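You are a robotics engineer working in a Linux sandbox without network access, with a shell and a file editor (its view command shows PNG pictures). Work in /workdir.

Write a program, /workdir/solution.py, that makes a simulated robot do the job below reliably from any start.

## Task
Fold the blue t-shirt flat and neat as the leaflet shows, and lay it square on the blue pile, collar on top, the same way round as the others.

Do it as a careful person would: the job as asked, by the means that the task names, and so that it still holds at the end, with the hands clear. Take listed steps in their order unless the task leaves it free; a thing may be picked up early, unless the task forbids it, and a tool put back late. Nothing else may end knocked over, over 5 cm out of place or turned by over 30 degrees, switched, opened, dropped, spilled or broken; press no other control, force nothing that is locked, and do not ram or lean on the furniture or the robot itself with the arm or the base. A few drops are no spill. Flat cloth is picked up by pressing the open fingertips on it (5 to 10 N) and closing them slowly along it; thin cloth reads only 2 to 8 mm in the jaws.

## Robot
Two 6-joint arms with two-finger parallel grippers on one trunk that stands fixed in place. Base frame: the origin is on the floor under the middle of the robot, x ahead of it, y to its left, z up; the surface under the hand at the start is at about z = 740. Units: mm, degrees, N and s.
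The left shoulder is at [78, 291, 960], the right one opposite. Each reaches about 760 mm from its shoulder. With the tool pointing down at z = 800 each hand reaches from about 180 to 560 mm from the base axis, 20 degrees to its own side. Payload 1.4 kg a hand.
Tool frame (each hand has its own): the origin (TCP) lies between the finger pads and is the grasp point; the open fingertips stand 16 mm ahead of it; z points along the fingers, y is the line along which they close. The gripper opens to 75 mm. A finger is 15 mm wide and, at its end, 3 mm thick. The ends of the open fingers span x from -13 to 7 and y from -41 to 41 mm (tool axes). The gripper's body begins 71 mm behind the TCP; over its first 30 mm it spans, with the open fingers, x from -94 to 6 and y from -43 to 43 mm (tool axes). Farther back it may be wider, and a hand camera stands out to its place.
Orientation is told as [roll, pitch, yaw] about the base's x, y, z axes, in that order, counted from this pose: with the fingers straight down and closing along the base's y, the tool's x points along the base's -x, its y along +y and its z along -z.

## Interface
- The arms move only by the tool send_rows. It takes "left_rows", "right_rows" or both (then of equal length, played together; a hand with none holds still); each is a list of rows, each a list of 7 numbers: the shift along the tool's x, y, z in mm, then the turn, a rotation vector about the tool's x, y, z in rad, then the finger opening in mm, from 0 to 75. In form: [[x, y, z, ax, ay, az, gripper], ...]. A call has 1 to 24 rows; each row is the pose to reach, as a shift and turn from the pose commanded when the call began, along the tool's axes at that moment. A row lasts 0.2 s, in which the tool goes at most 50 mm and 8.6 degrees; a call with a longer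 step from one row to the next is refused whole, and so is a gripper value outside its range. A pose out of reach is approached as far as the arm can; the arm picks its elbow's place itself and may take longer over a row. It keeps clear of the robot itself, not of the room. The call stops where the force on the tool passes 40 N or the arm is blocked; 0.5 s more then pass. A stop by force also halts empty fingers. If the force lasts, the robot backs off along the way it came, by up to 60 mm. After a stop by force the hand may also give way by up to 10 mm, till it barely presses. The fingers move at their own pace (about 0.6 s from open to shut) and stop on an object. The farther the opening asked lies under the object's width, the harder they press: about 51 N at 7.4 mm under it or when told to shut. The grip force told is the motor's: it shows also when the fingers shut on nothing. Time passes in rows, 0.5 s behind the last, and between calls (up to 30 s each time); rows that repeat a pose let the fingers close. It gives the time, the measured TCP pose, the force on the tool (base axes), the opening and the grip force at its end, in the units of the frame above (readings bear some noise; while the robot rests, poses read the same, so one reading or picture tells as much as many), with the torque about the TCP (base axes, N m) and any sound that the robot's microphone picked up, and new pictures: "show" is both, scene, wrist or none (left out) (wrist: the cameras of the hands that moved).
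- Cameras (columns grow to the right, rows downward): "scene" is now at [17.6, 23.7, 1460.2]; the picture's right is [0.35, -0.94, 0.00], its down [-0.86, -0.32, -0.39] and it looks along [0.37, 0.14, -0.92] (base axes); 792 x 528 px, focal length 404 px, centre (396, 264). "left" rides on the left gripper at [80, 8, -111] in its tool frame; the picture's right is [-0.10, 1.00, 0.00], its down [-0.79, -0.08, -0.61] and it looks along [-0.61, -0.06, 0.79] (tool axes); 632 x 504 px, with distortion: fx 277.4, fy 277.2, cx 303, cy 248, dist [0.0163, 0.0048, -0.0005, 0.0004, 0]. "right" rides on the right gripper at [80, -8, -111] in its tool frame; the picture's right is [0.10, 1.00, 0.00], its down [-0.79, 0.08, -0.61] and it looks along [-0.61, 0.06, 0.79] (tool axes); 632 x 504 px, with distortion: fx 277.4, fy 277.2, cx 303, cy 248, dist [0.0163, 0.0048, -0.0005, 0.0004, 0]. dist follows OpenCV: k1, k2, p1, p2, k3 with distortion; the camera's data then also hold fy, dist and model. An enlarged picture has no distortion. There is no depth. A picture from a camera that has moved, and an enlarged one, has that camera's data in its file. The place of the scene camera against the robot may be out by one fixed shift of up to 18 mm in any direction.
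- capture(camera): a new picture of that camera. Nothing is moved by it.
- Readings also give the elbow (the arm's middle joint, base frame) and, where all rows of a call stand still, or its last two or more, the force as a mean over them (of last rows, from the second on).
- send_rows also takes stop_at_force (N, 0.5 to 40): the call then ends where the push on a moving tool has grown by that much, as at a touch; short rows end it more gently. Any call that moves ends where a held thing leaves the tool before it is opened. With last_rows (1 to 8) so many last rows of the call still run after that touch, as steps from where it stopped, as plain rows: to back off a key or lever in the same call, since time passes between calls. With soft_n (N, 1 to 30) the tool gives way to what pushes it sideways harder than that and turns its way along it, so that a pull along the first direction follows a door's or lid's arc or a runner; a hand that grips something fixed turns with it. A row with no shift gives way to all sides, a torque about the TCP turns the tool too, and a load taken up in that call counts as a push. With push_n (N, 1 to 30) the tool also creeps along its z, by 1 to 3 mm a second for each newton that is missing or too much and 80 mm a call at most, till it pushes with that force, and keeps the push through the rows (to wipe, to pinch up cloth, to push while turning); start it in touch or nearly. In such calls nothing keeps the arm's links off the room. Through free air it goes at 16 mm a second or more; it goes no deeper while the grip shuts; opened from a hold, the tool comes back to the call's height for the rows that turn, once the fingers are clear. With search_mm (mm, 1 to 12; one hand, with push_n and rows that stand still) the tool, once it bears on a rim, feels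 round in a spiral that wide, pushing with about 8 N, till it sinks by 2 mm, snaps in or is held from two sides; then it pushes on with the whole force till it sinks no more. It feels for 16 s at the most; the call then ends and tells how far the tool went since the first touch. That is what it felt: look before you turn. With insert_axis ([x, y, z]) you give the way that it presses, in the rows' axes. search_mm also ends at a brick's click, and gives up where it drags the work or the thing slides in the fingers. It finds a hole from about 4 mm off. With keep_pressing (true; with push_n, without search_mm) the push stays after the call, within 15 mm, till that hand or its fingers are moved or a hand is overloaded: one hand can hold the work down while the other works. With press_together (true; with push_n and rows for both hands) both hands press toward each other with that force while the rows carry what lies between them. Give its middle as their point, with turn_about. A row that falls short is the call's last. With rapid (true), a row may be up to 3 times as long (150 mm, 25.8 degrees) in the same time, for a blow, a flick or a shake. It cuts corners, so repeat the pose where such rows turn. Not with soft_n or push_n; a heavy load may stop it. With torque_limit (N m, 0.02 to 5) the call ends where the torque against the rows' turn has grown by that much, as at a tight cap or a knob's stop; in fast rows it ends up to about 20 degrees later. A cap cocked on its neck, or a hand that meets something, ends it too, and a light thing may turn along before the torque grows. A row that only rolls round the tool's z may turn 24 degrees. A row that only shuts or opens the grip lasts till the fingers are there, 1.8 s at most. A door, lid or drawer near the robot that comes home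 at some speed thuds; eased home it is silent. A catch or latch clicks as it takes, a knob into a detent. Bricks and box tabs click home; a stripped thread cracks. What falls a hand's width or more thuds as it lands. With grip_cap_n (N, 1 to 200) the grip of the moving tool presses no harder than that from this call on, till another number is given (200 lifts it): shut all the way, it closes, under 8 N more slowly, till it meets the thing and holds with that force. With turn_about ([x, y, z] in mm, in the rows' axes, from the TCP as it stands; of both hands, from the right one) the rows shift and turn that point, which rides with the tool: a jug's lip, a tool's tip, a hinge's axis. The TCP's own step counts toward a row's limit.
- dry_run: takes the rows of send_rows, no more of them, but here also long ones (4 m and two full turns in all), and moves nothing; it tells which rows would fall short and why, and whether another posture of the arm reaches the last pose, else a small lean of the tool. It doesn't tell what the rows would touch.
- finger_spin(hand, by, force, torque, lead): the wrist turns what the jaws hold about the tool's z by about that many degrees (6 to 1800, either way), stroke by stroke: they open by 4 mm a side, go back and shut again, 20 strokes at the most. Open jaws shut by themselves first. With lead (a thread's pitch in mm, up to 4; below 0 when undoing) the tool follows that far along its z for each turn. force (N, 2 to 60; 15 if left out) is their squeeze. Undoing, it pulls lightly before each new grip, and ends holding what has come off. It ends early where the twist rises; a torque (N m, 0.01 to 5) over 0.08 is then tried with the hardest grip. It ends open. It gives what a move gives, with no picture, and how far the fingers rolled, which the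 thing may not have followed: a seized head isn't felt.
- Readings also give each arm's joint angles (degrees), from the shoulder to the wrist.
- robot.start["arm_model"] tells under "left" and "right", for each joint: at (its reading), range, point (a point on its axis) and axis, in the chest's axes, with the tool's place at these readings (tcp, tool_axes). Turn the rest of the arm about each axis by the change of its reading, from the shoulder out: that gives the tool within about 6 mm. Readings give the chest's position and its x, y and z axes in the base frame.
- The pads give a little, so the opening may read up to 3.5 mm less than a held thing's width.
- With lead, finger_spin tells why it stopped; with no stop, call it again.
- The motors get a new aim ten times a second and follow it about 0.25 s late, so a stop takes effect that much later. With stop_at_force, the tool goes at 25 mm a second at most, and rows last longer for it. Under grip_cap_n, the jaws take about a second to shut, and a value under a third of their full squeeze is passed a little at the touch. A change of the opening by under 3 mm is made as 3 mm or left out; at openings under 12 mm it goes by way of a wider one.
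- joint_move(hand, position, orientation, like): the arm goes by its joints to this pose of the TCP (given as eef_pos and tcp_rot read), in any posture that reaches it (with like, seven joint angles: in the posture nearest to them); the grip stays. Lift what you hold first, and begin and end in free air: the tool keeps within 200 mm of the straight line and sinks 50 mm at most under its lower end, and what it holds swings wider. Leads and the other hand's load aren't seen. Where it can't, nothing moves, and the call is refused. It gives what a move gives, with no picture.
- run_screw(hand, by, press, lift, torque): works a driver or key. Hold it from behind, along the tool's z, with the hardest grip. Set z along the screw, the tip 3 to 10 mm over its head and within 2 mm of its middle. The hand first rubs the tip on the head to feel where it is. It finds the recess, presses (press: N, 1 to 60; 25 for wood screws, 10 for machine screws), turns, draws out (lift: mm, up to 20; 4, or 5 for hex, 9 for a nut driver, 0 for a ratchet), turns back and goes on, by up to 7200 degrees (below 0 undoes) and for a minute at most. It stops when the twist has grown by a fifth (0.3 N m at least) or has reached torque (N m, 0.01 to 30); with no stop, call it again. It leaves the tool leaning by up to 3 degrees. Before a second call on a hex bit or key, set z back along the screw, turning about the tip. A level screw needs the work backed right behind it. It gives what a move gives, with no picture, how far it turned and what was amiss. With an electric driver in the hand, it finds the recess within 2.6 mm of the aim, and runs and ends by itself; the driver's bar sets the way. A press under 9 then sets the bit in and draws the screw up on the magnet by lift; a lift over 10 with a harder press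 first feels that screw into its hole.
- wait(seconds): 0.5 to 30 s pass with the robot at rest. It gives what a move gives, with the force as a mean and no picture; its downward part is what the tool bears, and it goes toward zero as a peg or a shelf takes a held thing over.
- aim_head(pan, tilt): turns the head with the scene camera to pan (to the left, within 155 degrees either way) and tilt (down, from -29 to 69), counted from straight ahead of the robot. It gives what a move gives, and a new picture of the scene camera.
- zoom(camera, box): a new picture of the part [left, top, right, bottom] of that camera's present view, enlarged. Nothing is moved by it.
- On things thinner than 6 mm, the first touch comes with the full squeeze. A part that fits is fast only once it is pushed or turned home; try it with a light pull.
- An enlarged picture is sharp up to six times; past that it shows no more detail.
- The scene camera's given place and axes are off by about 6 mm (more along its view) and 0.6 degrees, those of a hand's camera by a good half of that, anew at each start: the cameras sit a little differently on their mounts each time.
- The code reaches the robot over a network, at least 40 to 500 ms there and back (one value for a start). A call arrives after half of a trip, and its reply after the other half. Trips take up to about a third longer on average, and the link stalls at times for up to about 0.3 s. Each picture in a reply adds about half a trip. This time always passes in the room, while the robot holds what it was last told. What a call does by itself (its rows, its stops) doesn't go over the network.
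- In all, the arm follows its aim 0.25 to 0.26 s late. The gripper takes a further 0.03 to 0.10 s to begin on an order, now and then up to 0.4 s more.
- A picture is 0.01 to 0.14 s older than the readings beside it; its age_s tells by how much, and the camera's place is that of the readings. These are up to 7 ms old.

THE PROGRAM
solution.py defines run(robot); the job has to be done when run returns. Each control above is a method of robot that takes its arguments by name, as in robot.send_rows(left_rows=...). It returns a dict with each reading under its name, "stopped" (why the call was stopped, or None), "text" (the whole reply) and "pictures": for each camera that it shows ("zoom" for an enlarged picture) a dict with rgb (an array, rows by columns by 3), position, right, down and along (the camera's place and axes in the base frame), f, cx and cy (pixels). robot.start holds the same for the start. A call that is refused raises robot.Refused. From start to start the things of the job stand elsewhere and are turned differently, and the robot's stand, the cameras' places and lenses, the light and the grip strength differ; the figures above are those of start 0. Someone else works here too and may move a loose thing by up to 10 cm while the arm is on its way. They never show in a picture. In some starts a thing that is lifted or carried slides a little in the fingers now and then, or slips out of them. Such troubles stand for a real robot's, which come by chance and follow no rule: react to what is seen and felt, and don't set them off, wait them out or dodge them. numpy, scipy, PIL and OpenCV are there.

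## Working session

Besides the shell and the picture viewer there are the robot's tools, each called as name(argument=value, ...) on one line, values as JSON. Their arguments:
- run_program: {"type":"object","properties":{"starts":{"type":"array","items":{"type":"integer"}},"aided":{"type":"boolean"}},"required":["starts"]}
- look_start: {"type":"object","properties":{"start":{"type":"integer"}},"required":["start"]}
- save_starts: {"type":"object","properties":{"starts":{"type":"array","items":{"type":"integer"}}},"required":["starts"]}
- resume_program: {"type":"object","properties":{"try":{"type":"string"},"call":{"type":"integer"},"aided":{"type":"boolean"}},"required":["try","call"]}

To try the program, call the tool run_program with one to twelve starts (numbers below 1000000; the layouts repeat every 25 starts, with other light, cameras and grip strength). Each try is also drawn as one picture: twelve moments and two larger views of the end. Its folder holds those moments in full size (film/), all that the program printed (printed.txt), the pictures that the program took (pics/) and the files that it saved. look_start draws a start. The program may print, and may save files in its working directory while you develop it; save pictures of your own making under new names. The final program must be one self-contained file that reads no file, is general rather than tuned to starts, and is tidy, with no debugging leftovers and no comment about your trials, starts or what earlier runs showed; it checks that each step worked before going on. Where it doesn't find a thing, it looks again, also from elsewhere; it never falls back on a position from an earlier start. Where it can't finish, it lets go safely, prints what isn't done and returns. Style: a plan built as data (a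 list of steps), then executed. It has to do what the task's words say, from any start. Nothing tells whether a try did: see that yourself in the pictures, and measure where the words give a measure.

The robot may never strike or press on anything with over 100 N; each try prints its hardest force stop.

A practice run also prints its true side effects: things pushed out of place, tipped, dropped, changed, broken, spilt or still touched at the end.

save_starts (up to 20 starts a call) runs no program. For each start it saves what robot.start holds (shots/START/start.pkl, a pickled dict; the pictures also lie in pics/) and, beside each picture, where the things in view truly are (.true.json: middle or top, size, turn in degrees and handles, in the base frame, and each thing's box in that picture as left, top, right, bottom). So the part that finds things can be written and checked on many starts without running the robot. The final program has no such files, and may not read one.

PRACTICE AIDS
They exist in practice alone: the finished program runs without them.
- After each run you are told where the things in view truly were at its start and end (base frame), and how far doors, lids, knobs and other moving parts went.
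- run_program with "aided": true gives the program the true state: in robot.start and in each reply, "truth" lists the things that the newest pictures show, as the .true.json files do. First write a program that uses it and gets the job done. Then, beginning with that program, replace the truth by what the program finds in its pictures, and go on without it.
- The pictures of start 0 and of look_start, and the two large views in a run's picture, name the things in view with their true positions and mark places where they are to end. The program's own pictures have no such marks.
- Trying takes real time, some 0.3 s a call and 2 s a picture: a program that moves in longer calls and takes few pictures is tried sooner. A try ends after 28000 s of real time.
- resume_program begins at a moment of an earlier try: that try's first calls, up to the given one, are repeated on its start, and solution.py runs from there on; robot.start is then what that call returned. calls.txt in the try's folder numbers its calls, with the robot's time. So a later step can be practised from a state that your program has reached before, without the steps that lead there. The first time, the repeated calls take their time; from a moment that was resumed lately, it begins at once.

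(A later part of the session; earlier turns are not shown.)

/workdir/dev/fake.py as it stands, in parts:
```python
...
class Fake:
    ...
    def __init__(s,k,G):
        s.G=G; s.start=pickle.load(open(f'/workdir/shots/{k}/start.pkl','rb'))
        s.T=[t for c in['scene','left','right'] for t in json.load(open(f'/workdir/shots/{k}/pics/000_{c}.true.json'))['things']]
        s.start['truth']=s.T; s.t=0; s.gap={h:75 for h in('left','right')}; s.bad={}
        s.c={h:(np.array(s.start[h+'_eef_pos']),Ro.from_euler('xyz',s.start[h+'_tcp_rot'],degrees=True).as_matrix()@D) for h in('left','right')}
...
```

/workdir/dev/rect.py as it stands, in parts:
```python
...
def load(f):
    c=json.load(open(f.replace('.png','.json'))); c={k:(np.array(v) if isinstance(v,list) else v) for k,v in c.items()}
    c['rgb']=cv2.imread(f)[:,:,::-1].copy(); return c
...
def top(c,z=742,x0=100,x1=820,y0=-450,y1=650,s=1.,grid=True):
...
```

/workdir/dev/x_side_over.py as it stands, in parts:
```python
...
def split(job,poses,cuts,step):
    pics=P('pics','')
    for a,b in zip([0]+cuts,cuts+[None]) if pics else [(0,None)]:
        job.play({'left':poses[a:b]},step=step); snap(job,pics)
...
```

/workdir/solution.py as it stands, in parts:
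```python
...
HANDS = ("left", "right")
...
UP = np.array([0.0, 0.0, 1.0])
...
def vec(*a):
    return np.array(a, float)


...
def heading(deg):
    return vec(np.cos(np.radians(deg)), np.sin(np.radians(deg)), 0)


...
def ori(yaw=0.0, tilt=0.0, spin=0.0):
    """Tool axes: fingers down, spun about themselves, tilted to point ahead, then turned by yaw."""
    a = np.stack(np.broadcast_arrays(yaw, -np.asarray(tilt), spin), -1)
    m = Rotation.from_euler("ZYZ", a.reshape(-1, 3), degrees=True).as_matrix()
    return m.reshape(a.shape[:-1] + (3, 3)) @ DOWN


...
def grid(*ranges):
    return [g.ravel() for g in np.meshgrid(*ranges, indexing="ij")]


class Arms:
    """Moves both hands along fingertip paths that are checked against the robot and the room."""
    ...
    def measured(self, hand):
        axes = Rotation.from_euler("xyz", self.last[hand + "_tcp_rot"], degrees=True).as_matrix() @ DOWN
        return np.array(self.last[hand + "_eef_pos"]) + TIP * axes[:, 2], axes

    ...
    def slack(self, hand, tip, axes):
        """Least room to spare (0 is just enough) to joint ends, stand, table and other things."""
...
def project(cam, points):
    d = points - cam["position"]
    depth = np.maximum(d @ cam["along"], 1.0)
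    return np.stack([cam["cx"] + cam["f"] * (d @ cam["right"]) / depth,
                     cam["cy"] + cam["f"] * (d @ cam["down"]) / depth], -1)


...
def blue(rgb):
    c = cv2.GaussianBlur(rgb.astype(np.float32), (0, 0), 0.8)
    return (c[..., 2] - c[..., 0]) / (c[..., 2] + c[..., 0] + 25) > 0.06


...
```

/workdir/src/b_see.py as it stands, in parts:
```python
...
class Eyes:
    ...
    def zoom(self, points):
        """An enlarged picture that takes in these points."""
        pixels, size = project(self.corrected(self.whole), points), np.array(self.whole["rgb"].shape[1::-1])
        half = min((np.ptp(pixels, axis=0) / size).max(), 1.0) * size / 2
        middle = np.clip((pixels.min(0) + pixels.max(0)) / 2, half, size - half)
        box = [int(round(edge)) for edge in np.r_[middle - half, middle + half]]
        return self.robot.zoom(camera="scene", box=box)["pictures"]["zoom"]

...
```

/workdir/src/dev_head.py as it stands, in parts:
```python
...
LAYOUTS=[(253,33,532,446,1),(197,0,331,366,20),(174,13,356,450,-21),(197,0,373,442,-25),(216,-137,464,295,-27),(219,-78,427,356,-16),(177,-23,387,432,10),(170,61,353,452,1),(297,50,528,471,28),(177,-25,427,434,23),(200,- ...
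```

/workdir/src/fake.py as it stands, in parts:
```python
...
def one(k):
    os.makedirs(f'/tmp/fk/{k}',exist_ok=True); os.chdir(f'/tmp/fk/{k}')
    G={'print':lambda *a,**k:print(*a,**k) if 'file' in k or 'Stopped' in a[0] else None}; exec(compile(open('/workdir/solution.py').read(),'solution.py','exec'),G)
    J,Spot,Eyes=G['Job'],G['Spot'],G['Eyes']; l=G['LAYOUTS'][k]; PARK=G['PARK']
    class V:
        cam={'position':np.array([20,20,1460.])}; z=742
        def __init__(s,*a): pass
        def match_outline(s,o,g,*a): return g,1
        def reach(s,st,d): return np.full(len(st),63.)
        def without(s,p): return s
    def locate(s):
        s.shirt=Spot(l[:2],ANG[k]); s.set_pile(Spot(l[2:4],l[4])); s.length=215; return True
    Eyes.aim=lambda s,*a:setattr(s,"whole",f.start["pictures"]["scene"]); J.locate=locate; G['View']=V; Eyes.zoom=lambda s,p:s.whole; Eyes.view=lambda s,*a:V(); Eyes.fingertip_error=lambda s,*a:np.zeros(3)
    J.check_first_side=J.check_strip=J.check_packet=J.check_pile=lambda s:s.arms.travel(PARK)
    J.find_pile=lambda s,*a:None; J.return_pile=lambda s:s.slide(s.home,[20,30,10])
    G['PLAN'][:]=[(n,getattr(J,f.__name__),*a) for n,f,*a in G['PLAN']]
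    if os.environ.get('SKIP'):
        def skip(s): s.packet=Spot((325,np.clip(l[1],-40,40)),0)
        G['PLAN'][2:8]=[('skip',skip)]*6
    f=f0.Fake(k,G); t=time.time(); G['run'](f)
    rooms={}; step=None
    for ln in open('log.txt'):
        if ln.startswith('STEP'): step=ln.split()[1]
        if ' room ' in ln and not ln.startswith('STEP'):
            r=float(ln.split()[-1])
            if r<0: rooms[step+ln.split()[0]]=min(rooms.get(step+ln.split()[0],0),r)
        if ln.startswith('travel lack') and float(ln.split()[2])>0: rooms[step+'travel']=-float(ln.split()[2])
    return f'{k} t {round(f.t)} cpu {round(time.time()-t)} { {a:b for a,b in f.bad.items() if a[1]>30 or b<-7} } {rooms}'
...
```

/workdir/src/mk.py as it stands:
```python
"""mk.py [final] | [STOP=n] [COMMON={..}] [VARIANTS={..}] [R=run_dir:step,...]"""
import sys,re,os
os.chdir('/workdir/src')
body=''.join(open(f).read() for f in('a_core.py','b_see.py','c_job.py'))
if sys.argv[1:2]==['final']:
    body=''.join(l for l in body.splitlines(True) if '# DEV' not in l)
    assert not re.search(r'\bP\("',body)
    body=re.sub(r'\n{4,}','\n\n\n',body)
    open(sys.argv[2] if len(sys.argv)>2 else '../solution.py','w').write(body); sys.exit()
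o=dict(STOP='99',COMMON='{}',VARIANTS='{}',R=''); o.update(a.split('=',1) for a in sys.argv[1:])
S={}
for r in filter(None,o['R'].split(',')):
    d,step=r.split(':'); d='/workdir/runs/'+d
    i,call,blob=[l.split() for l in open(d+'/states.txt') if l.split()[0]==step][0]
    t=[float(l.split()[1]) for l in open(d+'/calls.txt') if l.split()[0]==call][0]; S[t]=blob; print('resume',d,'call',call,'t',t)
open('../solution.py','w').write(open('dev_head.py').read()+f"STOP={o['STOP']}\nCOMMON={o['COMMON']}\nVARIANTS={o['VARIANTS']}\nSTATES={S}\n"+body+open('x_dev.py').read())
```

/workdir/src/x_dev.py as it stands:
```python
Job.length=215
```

View /workdir/pics/m.png

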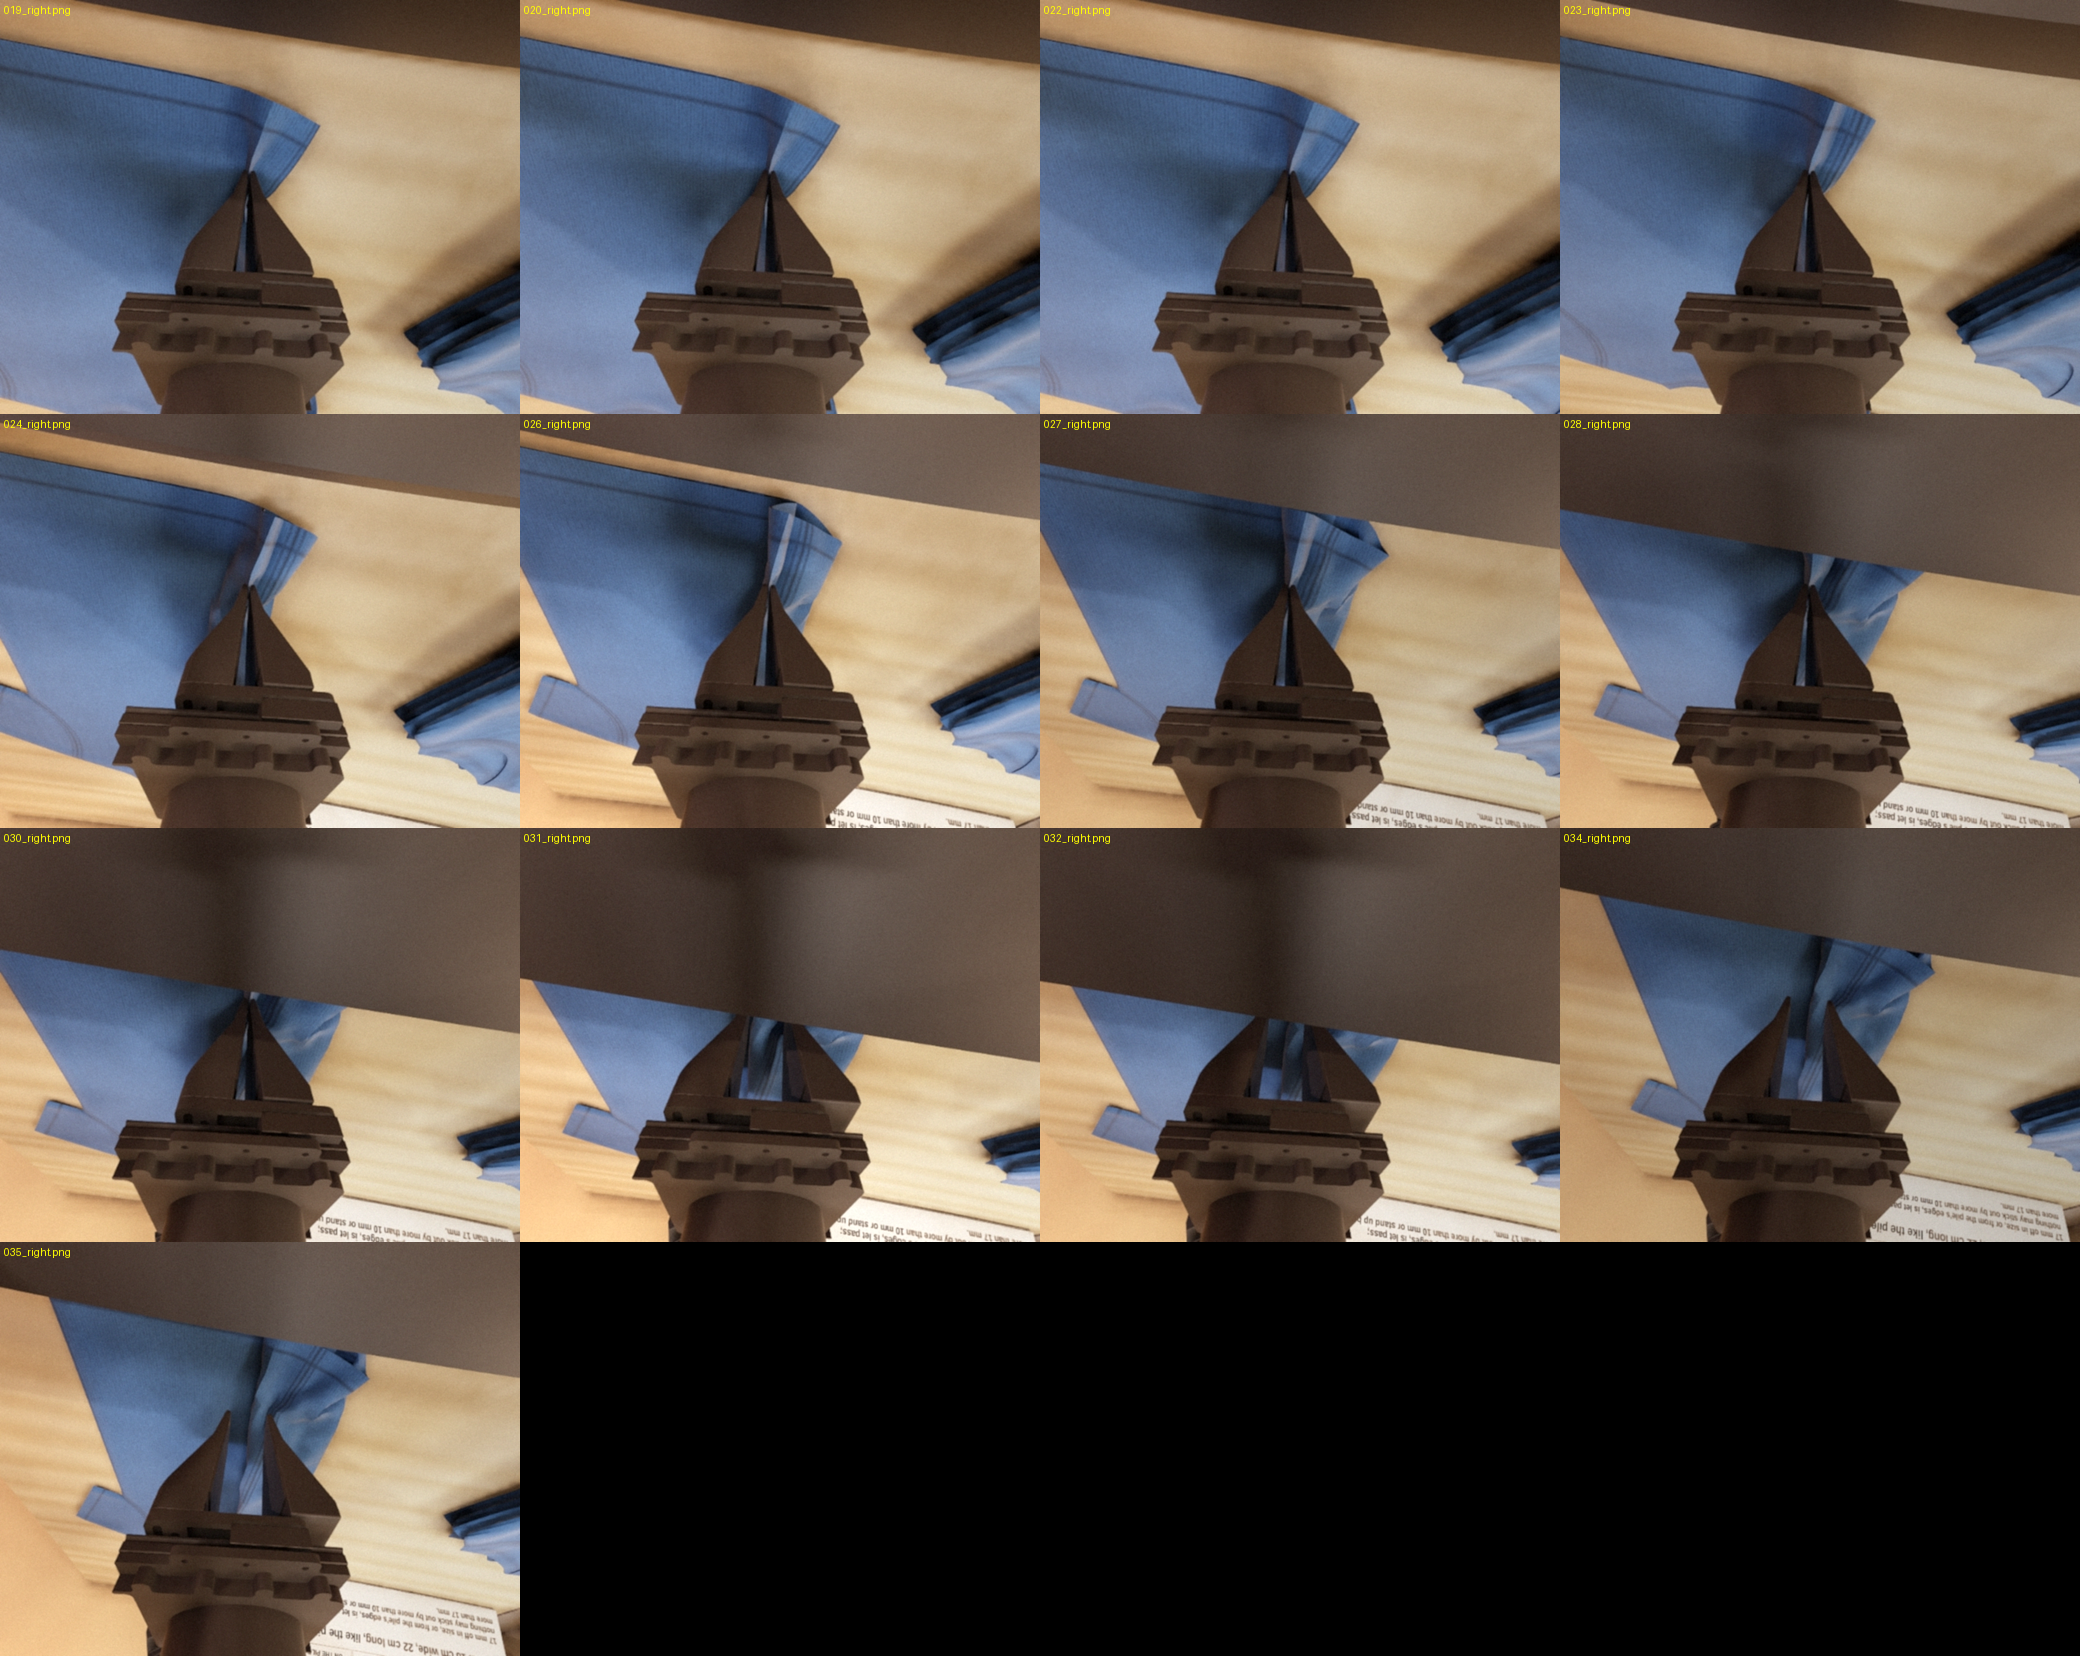

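```bash
cd /workdir && python3 - <<'E'
import json,glob,numpy as np
exec(open('src/dev_head.py').read().split('\n')[-2] if 0 else [l for l in open('src/dev_head.py') if l.startswith('LAYOUTS')][0])
for k in range(25):
    seen={}
    for f in glob.glob(f'shots/{k}/pics/*.true.json'):
        T=json.load(open(f)); T=T if isinstance(T,list) else T.get('things',T)
        for t in T: seen[t['name']]=t
    l=LAYOUTS[k]; t=seen.get('leaflet')
    print(k,l, t and {a:t[a] for a in t if a in('centre','middle','size','yaw','tilt')}, t and (np.array(t['centre'][:2])-l[:2]))
E
cd src; python3 sheet.py 034 0 130 900 -480 620 0.42 4 742
```

```text
0 (253, 33, 532, 446, 1) None None
1 (197, 0, 331, 366, 20) None None
2 (174, 13, 356, 450, -21) None None
3 (197, 0, 373, 442, -25) None None
4 (216, -137, 464, 295, -27) None None
5 (219, -78, 427, 356, -16) None None
6 (177, -23, 387, 432, 10) None None
7 (170, 61, 353, 452, 1) None None
8 (297, 50, 528, 471, 28) None None
9 (177, -25, 427, 434, 23) None None
10 (200, -157, 385, 347, -13) None None
11 (197, 0, 345, 402, 12) {'centre': [725.0, 355.0, 873.0], 'size': [420.0, 193.0, 265.0], 'yaw': -90.0, 'tilt': 0} [528. 355.]
12 (297, 100, 468, 488, 30) None None
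13 (176, 24, 374, 436, -11) None None
14 (297, 100, 423, 475, 0) None None
15 (225, -54, 470, 322, 16) None None
16 (197, 0, 400, 425, -18) None None
17 (266, 63, 397, 413, -6) None None
18 (200, 46, 376, 472, -17) None None
19 (178, -51, 327, 365, -23) None None
20 (180, -54, 367, 316, 12) None None
21 (197, 0, 407, 397, -10) {'centre': [718.0, 356.0, 873.0], 'size': [420.0, 193.0, 265.0], 'yaw': -89.0, 'tilt': 0} [521. 356.]
22 (247, 50, 467, 448, 24) None None
23 (172, 48, 348, 474, 10) {'centre': [716.0, 412.0, 873.0], 'size': [420.0, 193.0, 265.0], 'yaw': -92.0, 'tilt': 0} [544. 364.]
24 (222, 120, 407, 493, 19) None None
```

View /workdir/pics/m.png

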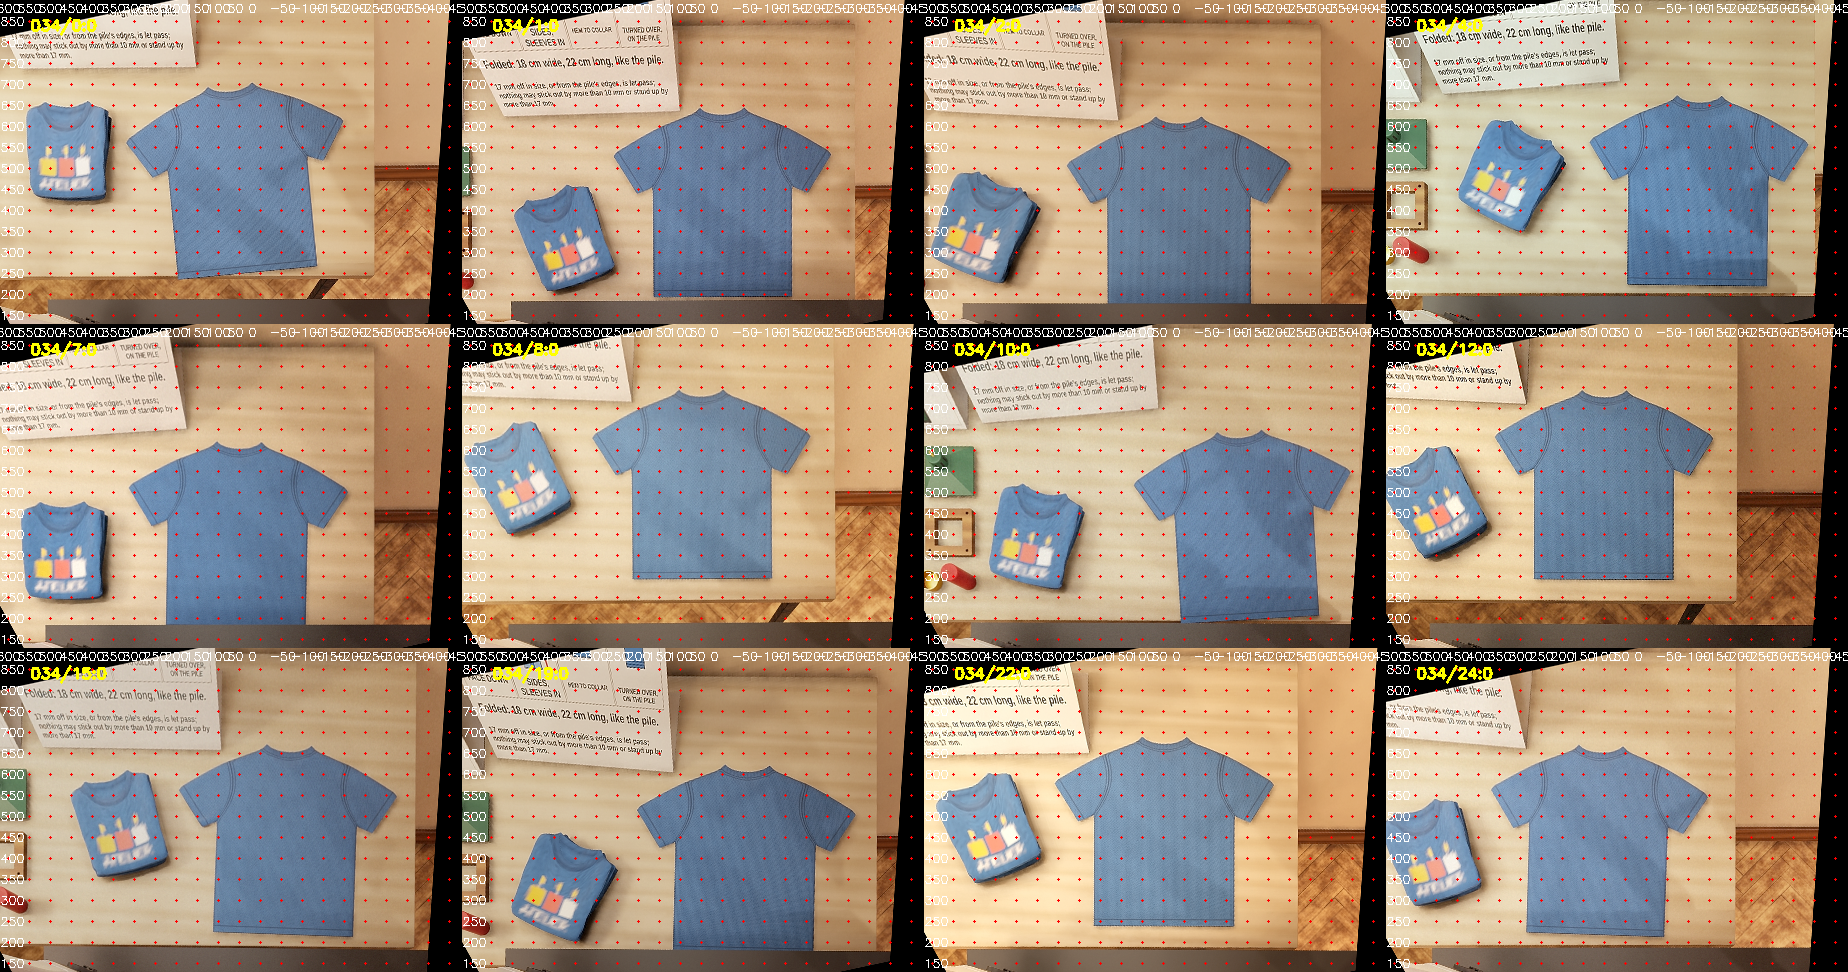

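```bash
cd /workdir/src && python3 - <<'E'
import sys; sys.path.insert(0,'/workdir/dev')
from rect import *; import glob
ims=[]
for f in [sorted(glob.glob('/workdir/runs/034_start19/pics/*zoom.png'))[3],'/workdir/runs/035_start19/pics/038_zoom.png']:
    c=load(f); c['position']=c['position']-np.array([-8,-3,-7.]); ims.append(top(c,746,150,650,-200,150,1.2)[:,:,::-1])
a=np.hstack(ims)
L=[cv2.resize(cv2.imread(f'/workdir/runs/035_start19/pics/{n}_left.png'),(376,300)) for n in('023','024','026','027','030','035')]
b=np.vstack([np.hstack(L[:3]),np.hstack(L[3:])])
cv2.imwrite('/workdir/pics/m.png',np.hstack([a,b]))
E
```

```text
(no output)
```

View /workdir/pics/m.png

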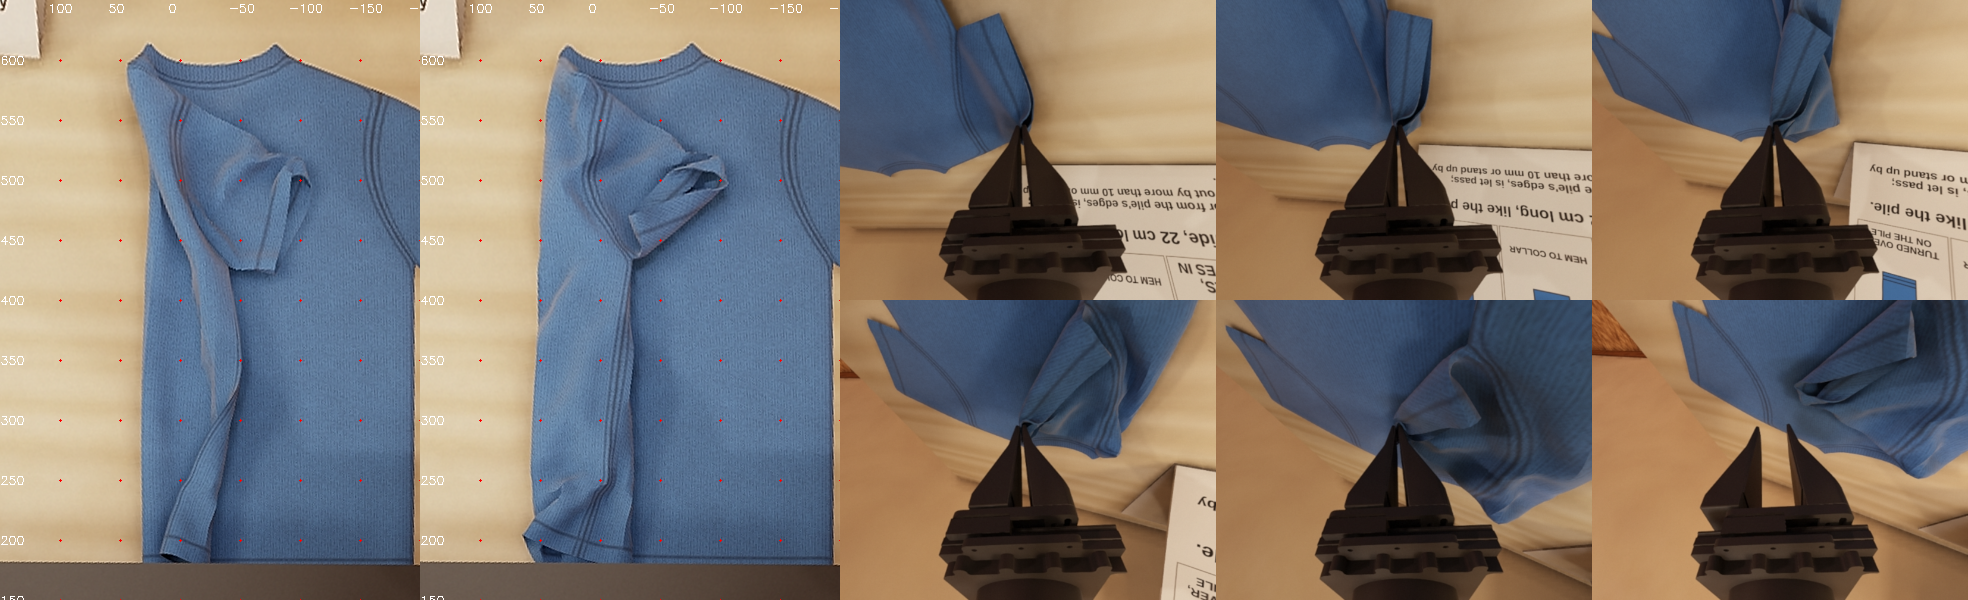

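```bash
cd /workdir/runs && for d in 028_*; do echo "== $d"; awk '/^zoom call/{n=$0} /TRUTH c/{match($0,/top [0-9.]+/); print "   " substr(n,11,30), substr($0,RSTART,RLENGTH)} /^packet/{print}' $d/log.txt | tail -6 | grep -v 'set the\|find the'| cut -c1-150; done; cd ../src; python3 sheet.py 028 5,8 180 720 -160 160 0.72 8 746
```

```text
== 028_start0
   76 lay it on the pile top 814.0
   78 lay it on the pile top 814.0
   80 lay it on the pile top 814.0
   82 lay it on the pile top 814.0
   84 lay it on the pile top 814.0
   90 check the pile top 815.0
== 028_start10
   21 check the first side top 777.0
   37 check both sides top 775.0
   52 make room at the hem top 776.0
   59 fold the hem to the collar top 952.0
== 028_start11
   93 lay it on the pile top 827.0
   95 lay it on the pile top 820.0
   97 lay it on the pile top 818.0
   99 lay it on the pile top 817.0
   101 lay it on the pile top 819.0
   107 check the pile top 815.0
== 028_start12
   78 lay it on the pile top 821.0
   80 lay it on the pile top 822.0
   82 lay it on the pile top 821.0
   84 lay it on the pile top 818.0
   86 lay it on the pile top 818.0
   92 check the pile top 816.0
== 028_start15
   64 check the packet's size top 783.0
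packet Spot((336.0,-25.9),-4.2) length 213.0 [185. 186. 187. 189. 189. 189. 191. 193. 194. 195. 198.]
   74 check that it lies face up top 775.0
packet Spot((529.2,-74.8),174.6) length 227.0 [174. 179. 178. 182. 186. 191. 194. 197. 200. 205. 207.]
   75 check that it lies face up top 775.0
   76 check that it lies face up top 775.0
== 028_start19
== 028_start2
   83 check that it lies face up top 788.0
   94 lay it on the pile top 825.0
   96 lay it on the pile top 835.0
   98 lay it on the pile top 827.0
   100 lay it on the pile top 829.0
   106 check the pile top 818.0
== 028_start22
   78 lay it on the pile top 819.0
   80 lay it on the pile top 818.0
   82 lay it on the pile top 821.0
   84 lay it on the pile top 820.0
   86 lay it on the pile top 821.0
   92 check the pile top 818.0
== 028_start24
   21 check the first side top 772.0
   35 check both sides top 778.0
   42 fold the hem to the collar top 949.0
   47 check the packet's size top 788.0
packet Spot((336.0,13.1),-0.5) length 208.0 [126. 130. 132. 133. 137. 148. 157. 167. 180. 188. 170.]
== 028_start4
== 028_start7
   20 check the first side top 775.0
   33 check both sides top 774.0
   46 make room at the hem top 775.0
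== 028_start8
   64 check the packet's size top 792.0
packet Spot((323.0,22.9),-4.1) length 221.0 [203. 201. 201. 201. 201. 202. 204. 204. 204. 200. 199.]
   79 check that it lies face up top 789.0
packet Spot((543.1,21.6),172.9) length 234.0 [193. 197. 196. 196. 197. 203. 203. 206. 209. 202. 205.]
   80 check that it lies face up top 789.0
   81 check that it lies face up top 789.0
```

View /workdir/pics/m.png

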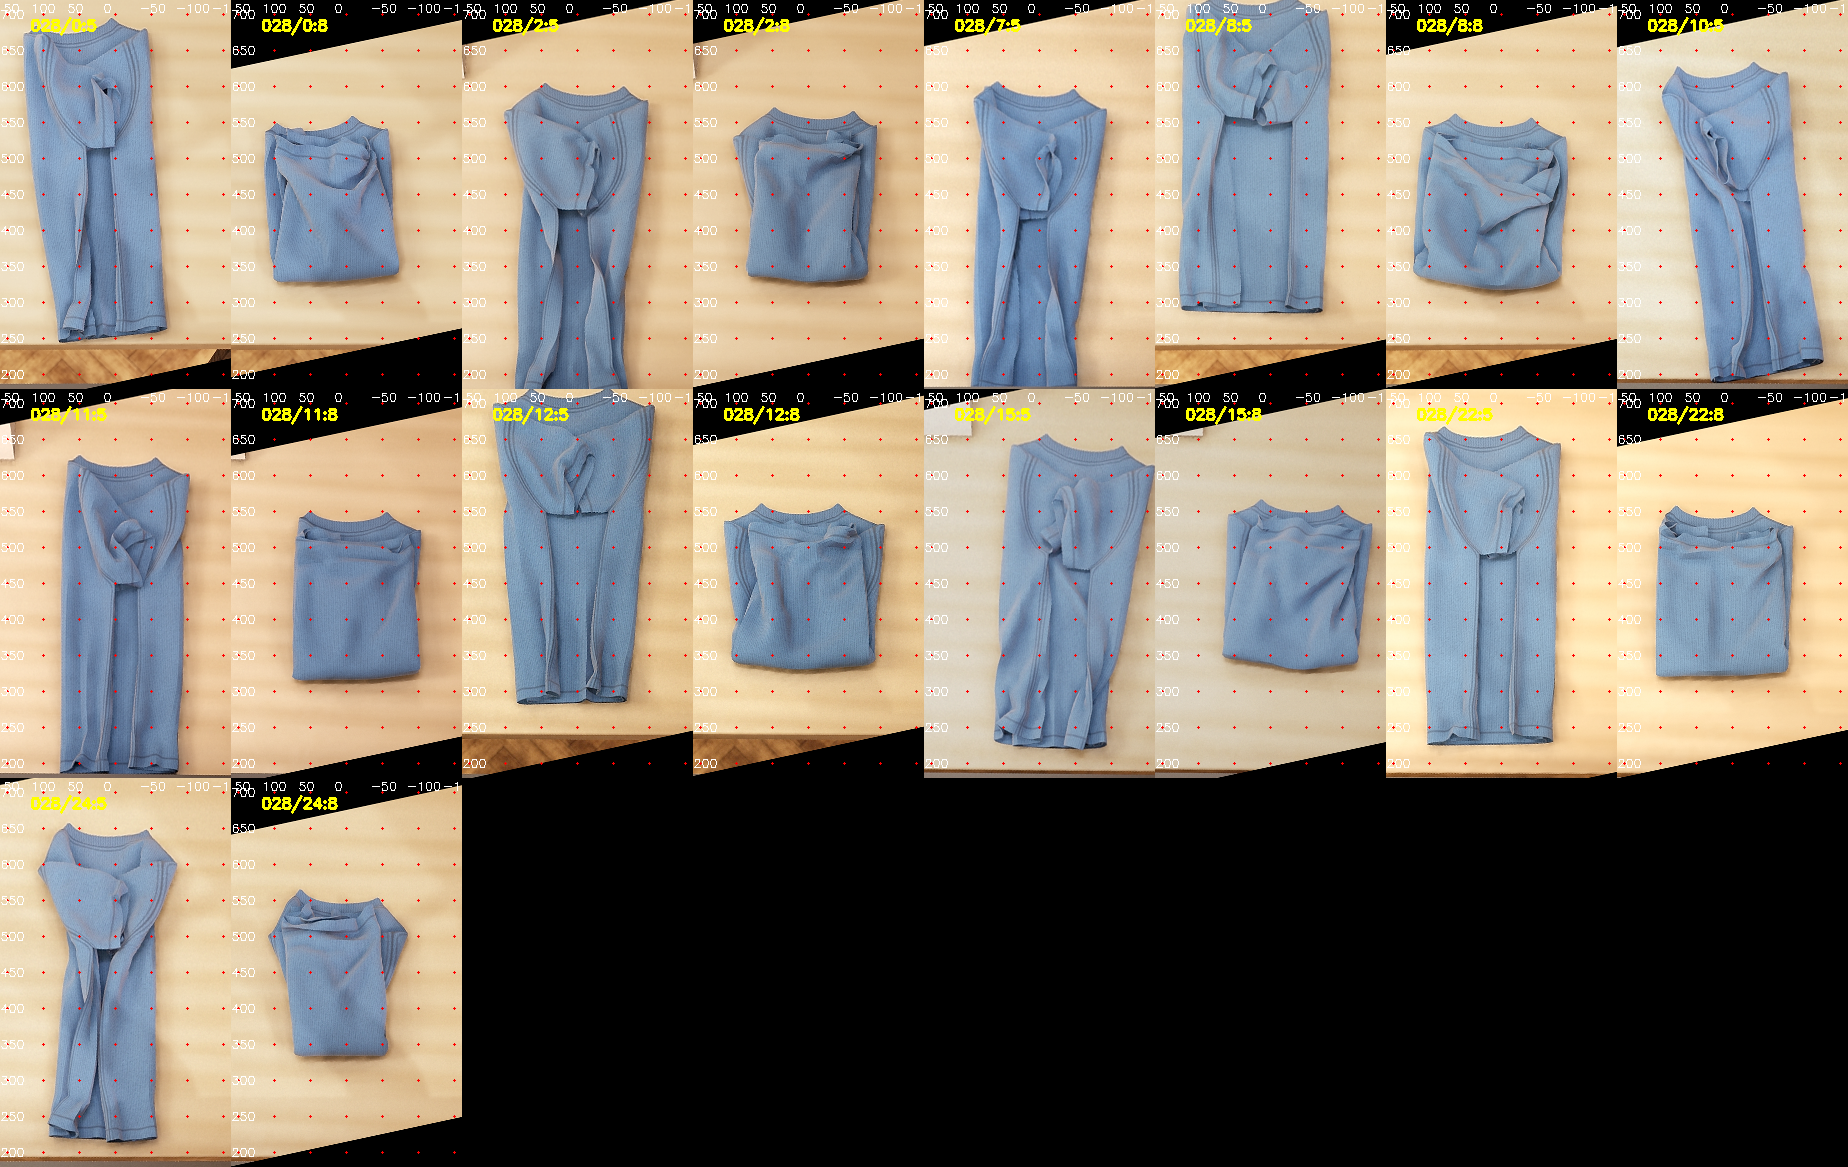

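```bash
cd /workdir/src && python3 mk.py && mkdir -p /tmp/w && cd /tmp/w && cat > t1.py <<'E'
import pickle,sys
exec(open('/workdir/solution.py').read())
class R: start=pickle.load(open('/workdir/shots/0/start.pkl','rb'))
A=Arms(R)
for y in(-160,-145,-130,-115,-100):
  out=[]
  for x in(185,195,205,215,225):
    off,flip,tilt=grid(np.arange(-45,46,5.),[-90,90],np.arange(-40,41,5.))
    axes=ori(90+off+flip,tilt); ways=np.array([heading(90+a) for a in off]); p=vec(x,y+34,740)
    mid=p-ways*18
    tips=np.stack([mid-4*UP,p-4*UP+0*ways,mid+40*UP],1)
    room=A.slack('left',tips,np.repeat(axes[:,None],3,1))[0].min(-1); i=room.argmax()
    out.append(f"{x}: {room[i]:4.0f} ({off[i]:.0f},{flip[i]:.0f},{tilt[i]:.0f})")
  print(y,' | '.join(out))
# wrist camera: where are the fingers in the picture
import glob
for k in range(0,25,2):
  S=pickle.load(open(f'/workdir/shots/{k}/start.pkl','rb')); R.start=S; A=Arms(R); o=[]
  for h in HANDS:
    c=S['pictures'][h]; c={a:np.asarray(b) if isinstance(b,list) else b for a,b in c.items()}; tip,ax=A.measured(h)
    px=project(c,tip+np.array([[7,-37.5,0],[7,37.5,0]])@ax.T)
    g=c['rgb'].max(-1).astype(float); found=[]
    for (u,v),s in zip(px,(1,-1)):
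      w=g[int(v)+10:int(v)+16,int(u)-25:int(u)+26].mean(0); d=np.gradient(cv2.GaussianBlur(w[None],(0,0),1)[0])*s
      found.append(d.argmax()-25+int(u)-u)
    o.append(np.round(found,1))
  print(k,o)
E
python3 t1.py
```

```text
-160 185:   17 (5,-90,-25) | 195:   17 (35,-90,-25) | 205:   19 (45,-90,-25) | 215:   22 (45,-90,-25) | 225:   22 (15,-90,-25)
-145 185:   17 (0,-90,-25) | 195:   17 (35,-90,-25) | 205:   19 (45,-90,-25) | 215:   22 (45,-90,-25) | 225:   22 (10,-90,-25)
-130 185:   17 (-5,-90,-25) | 195:   17 (35,-90,-25) | 205:   19 (45,-90,-25) | 215:   22 (45,-90,-25) | 225:   22 (5,-90,-25)
-115 185:   17 (-5,-90,-25) | 195:   17 (35,-90,-25) | 205:   19 (45,-90,-25) | 215:   22 (45,-90,-25) | 225:   22 (0,-90,-25)
-100 185:   17 (-5,-90,-25) | 195:   17 (35,-90,-25) | 205:   19 (45,-90,-25) | 215:   22 (45,-90,-25) | 225:   22 (-5,-90,-25)
0 [array([-2. , -5.2]), array([9.5, 5.5])]
2 [array([ 4.1, -1.6]), array([ 9.4, -2.9])]
4 [array([3.3, 4.6]), array([-5.8, -8. ])]
6 [array([ 3.8, -3.6]), array([-3.3, -8.9])]
8 [array([2.9, 2.3]), array([-2.5, -4.4])]
10 [array([-1.8, -0.3]), array([-1.2, -7.1])]
12 [array([-9.3, -0.6]), array([11.4,  8.3])]
14 [array([ 8.5, -1.4]), array([ -1.3, -11.8])]
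16 [array([ 2.7, -4.1]), array([ -0. , -10.1])]
18 [array([3.9, 5.3]), array([-3., -3.])]
20 [array([-2.6,  0.8]), array([ 2.6, -1.8])]
22 [array([ 5.7, -4.8]), array([ 1. , -1.1])]
24 [array([0.1, 2.5]), array([ 1.9, -1.2])]
```

```bash
cd /tmp/w && cat > t2.py <<'E'
import pickle,sys,glob
exec(open('/workdir/solution.py').read())
class R: start=None
def centre(cam,tip,axes,gap,dbg=None):
    across,back=np.meshgrid(np.arange(-60,60.1,.5),np.arange(2,26,1.))
    px=project(cam,tip+np.stack([7+0*back,across,-back],-1)@axes.T).astype(np.float32)
    patch=cv2.remap(cam['rgb'],px,None,cv2.INTER_LINEAR).astype(float)
    level=patch.max(-1)
    dark=(~blue(patch))*np.clip(2.2-level/np.percentile(level[~blue(patch)],8),0,1)
    total=sum(np.convolve(r,r) for r in dark)
    mid=len(total)//2; s=(total[mid-36:mid+37].argmax()-36)/4
    if dbg is not None:
        im=np.vstack([patch,np.dstack([dark*255]*3)]).astype(np.uint8); im[:,int(120+2*s)]=(0,255,0); dbg.append(cv2.resize(im,None,fx=1,fy=2))
    return s
D=[]
for k in list(range(25))+[26,28,30,36,41,46,51]:
  S=pickle.load(open(f'/workdir/shots/{k}/start.pkl','rb')); R.start=S; A=Arms(R); o=[]
  for h in HANDS:
    c=S['pictures'][h]; c={a:np.asarray(b) if isinstance(b,list) else b for a,b in c.items()}; o.append(centre(c,*A.measured(h),75,D))
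  print(k,o,end='; ')
cv2.imwrite('/workdir/pics/m.png',np.vstack([np.hstack(D[i:i+8]) for i in range(0,64,8)])[:,:,::-1])
E
python3 t2.py
```

```text
0 [-3.0, 5.0]; 1 [0.0, -2.75]; 2 [0.25, 2.25]; 3 [-2.75, 0.0]; 4 [1.5, -3.0]; 5 [-7.75, 1.75]; 6 [-0.75, -2.75]; 7 [-1.25, 0.25]; 8 [1.0, -1.25]; 9 [2.0, 3.25]; 10 [-0.5, -1.5]; 11 [-1.25, -0.25]; 12 [-3.0, 5.5]; 13 [2.5, 1.25]; 14 [1.0, -2.75]; 15 [-2.0, -3.5]; 16 [-0.75, -2.0]; 17 [-0.25, 0.0]; 18 [1.5, -1.0]; 19 [1.25, -1.25]; 20 [-0.75, 0.5]; 21 [-0.5, -0.25]; 22 [-1.0, 0.5]; 23 [0.75, -1.0]; 24 [-0.25, 0.5]; 26 [0.5, -1.5]; 28 [3.25, -4.25]; 30 [2.25, 1.5]; 36 [0.75, -1.25]; 41 [1.5, -1.25]; 46 [1.0, -0.25]; 51 [0.0, 2.0]; 
```

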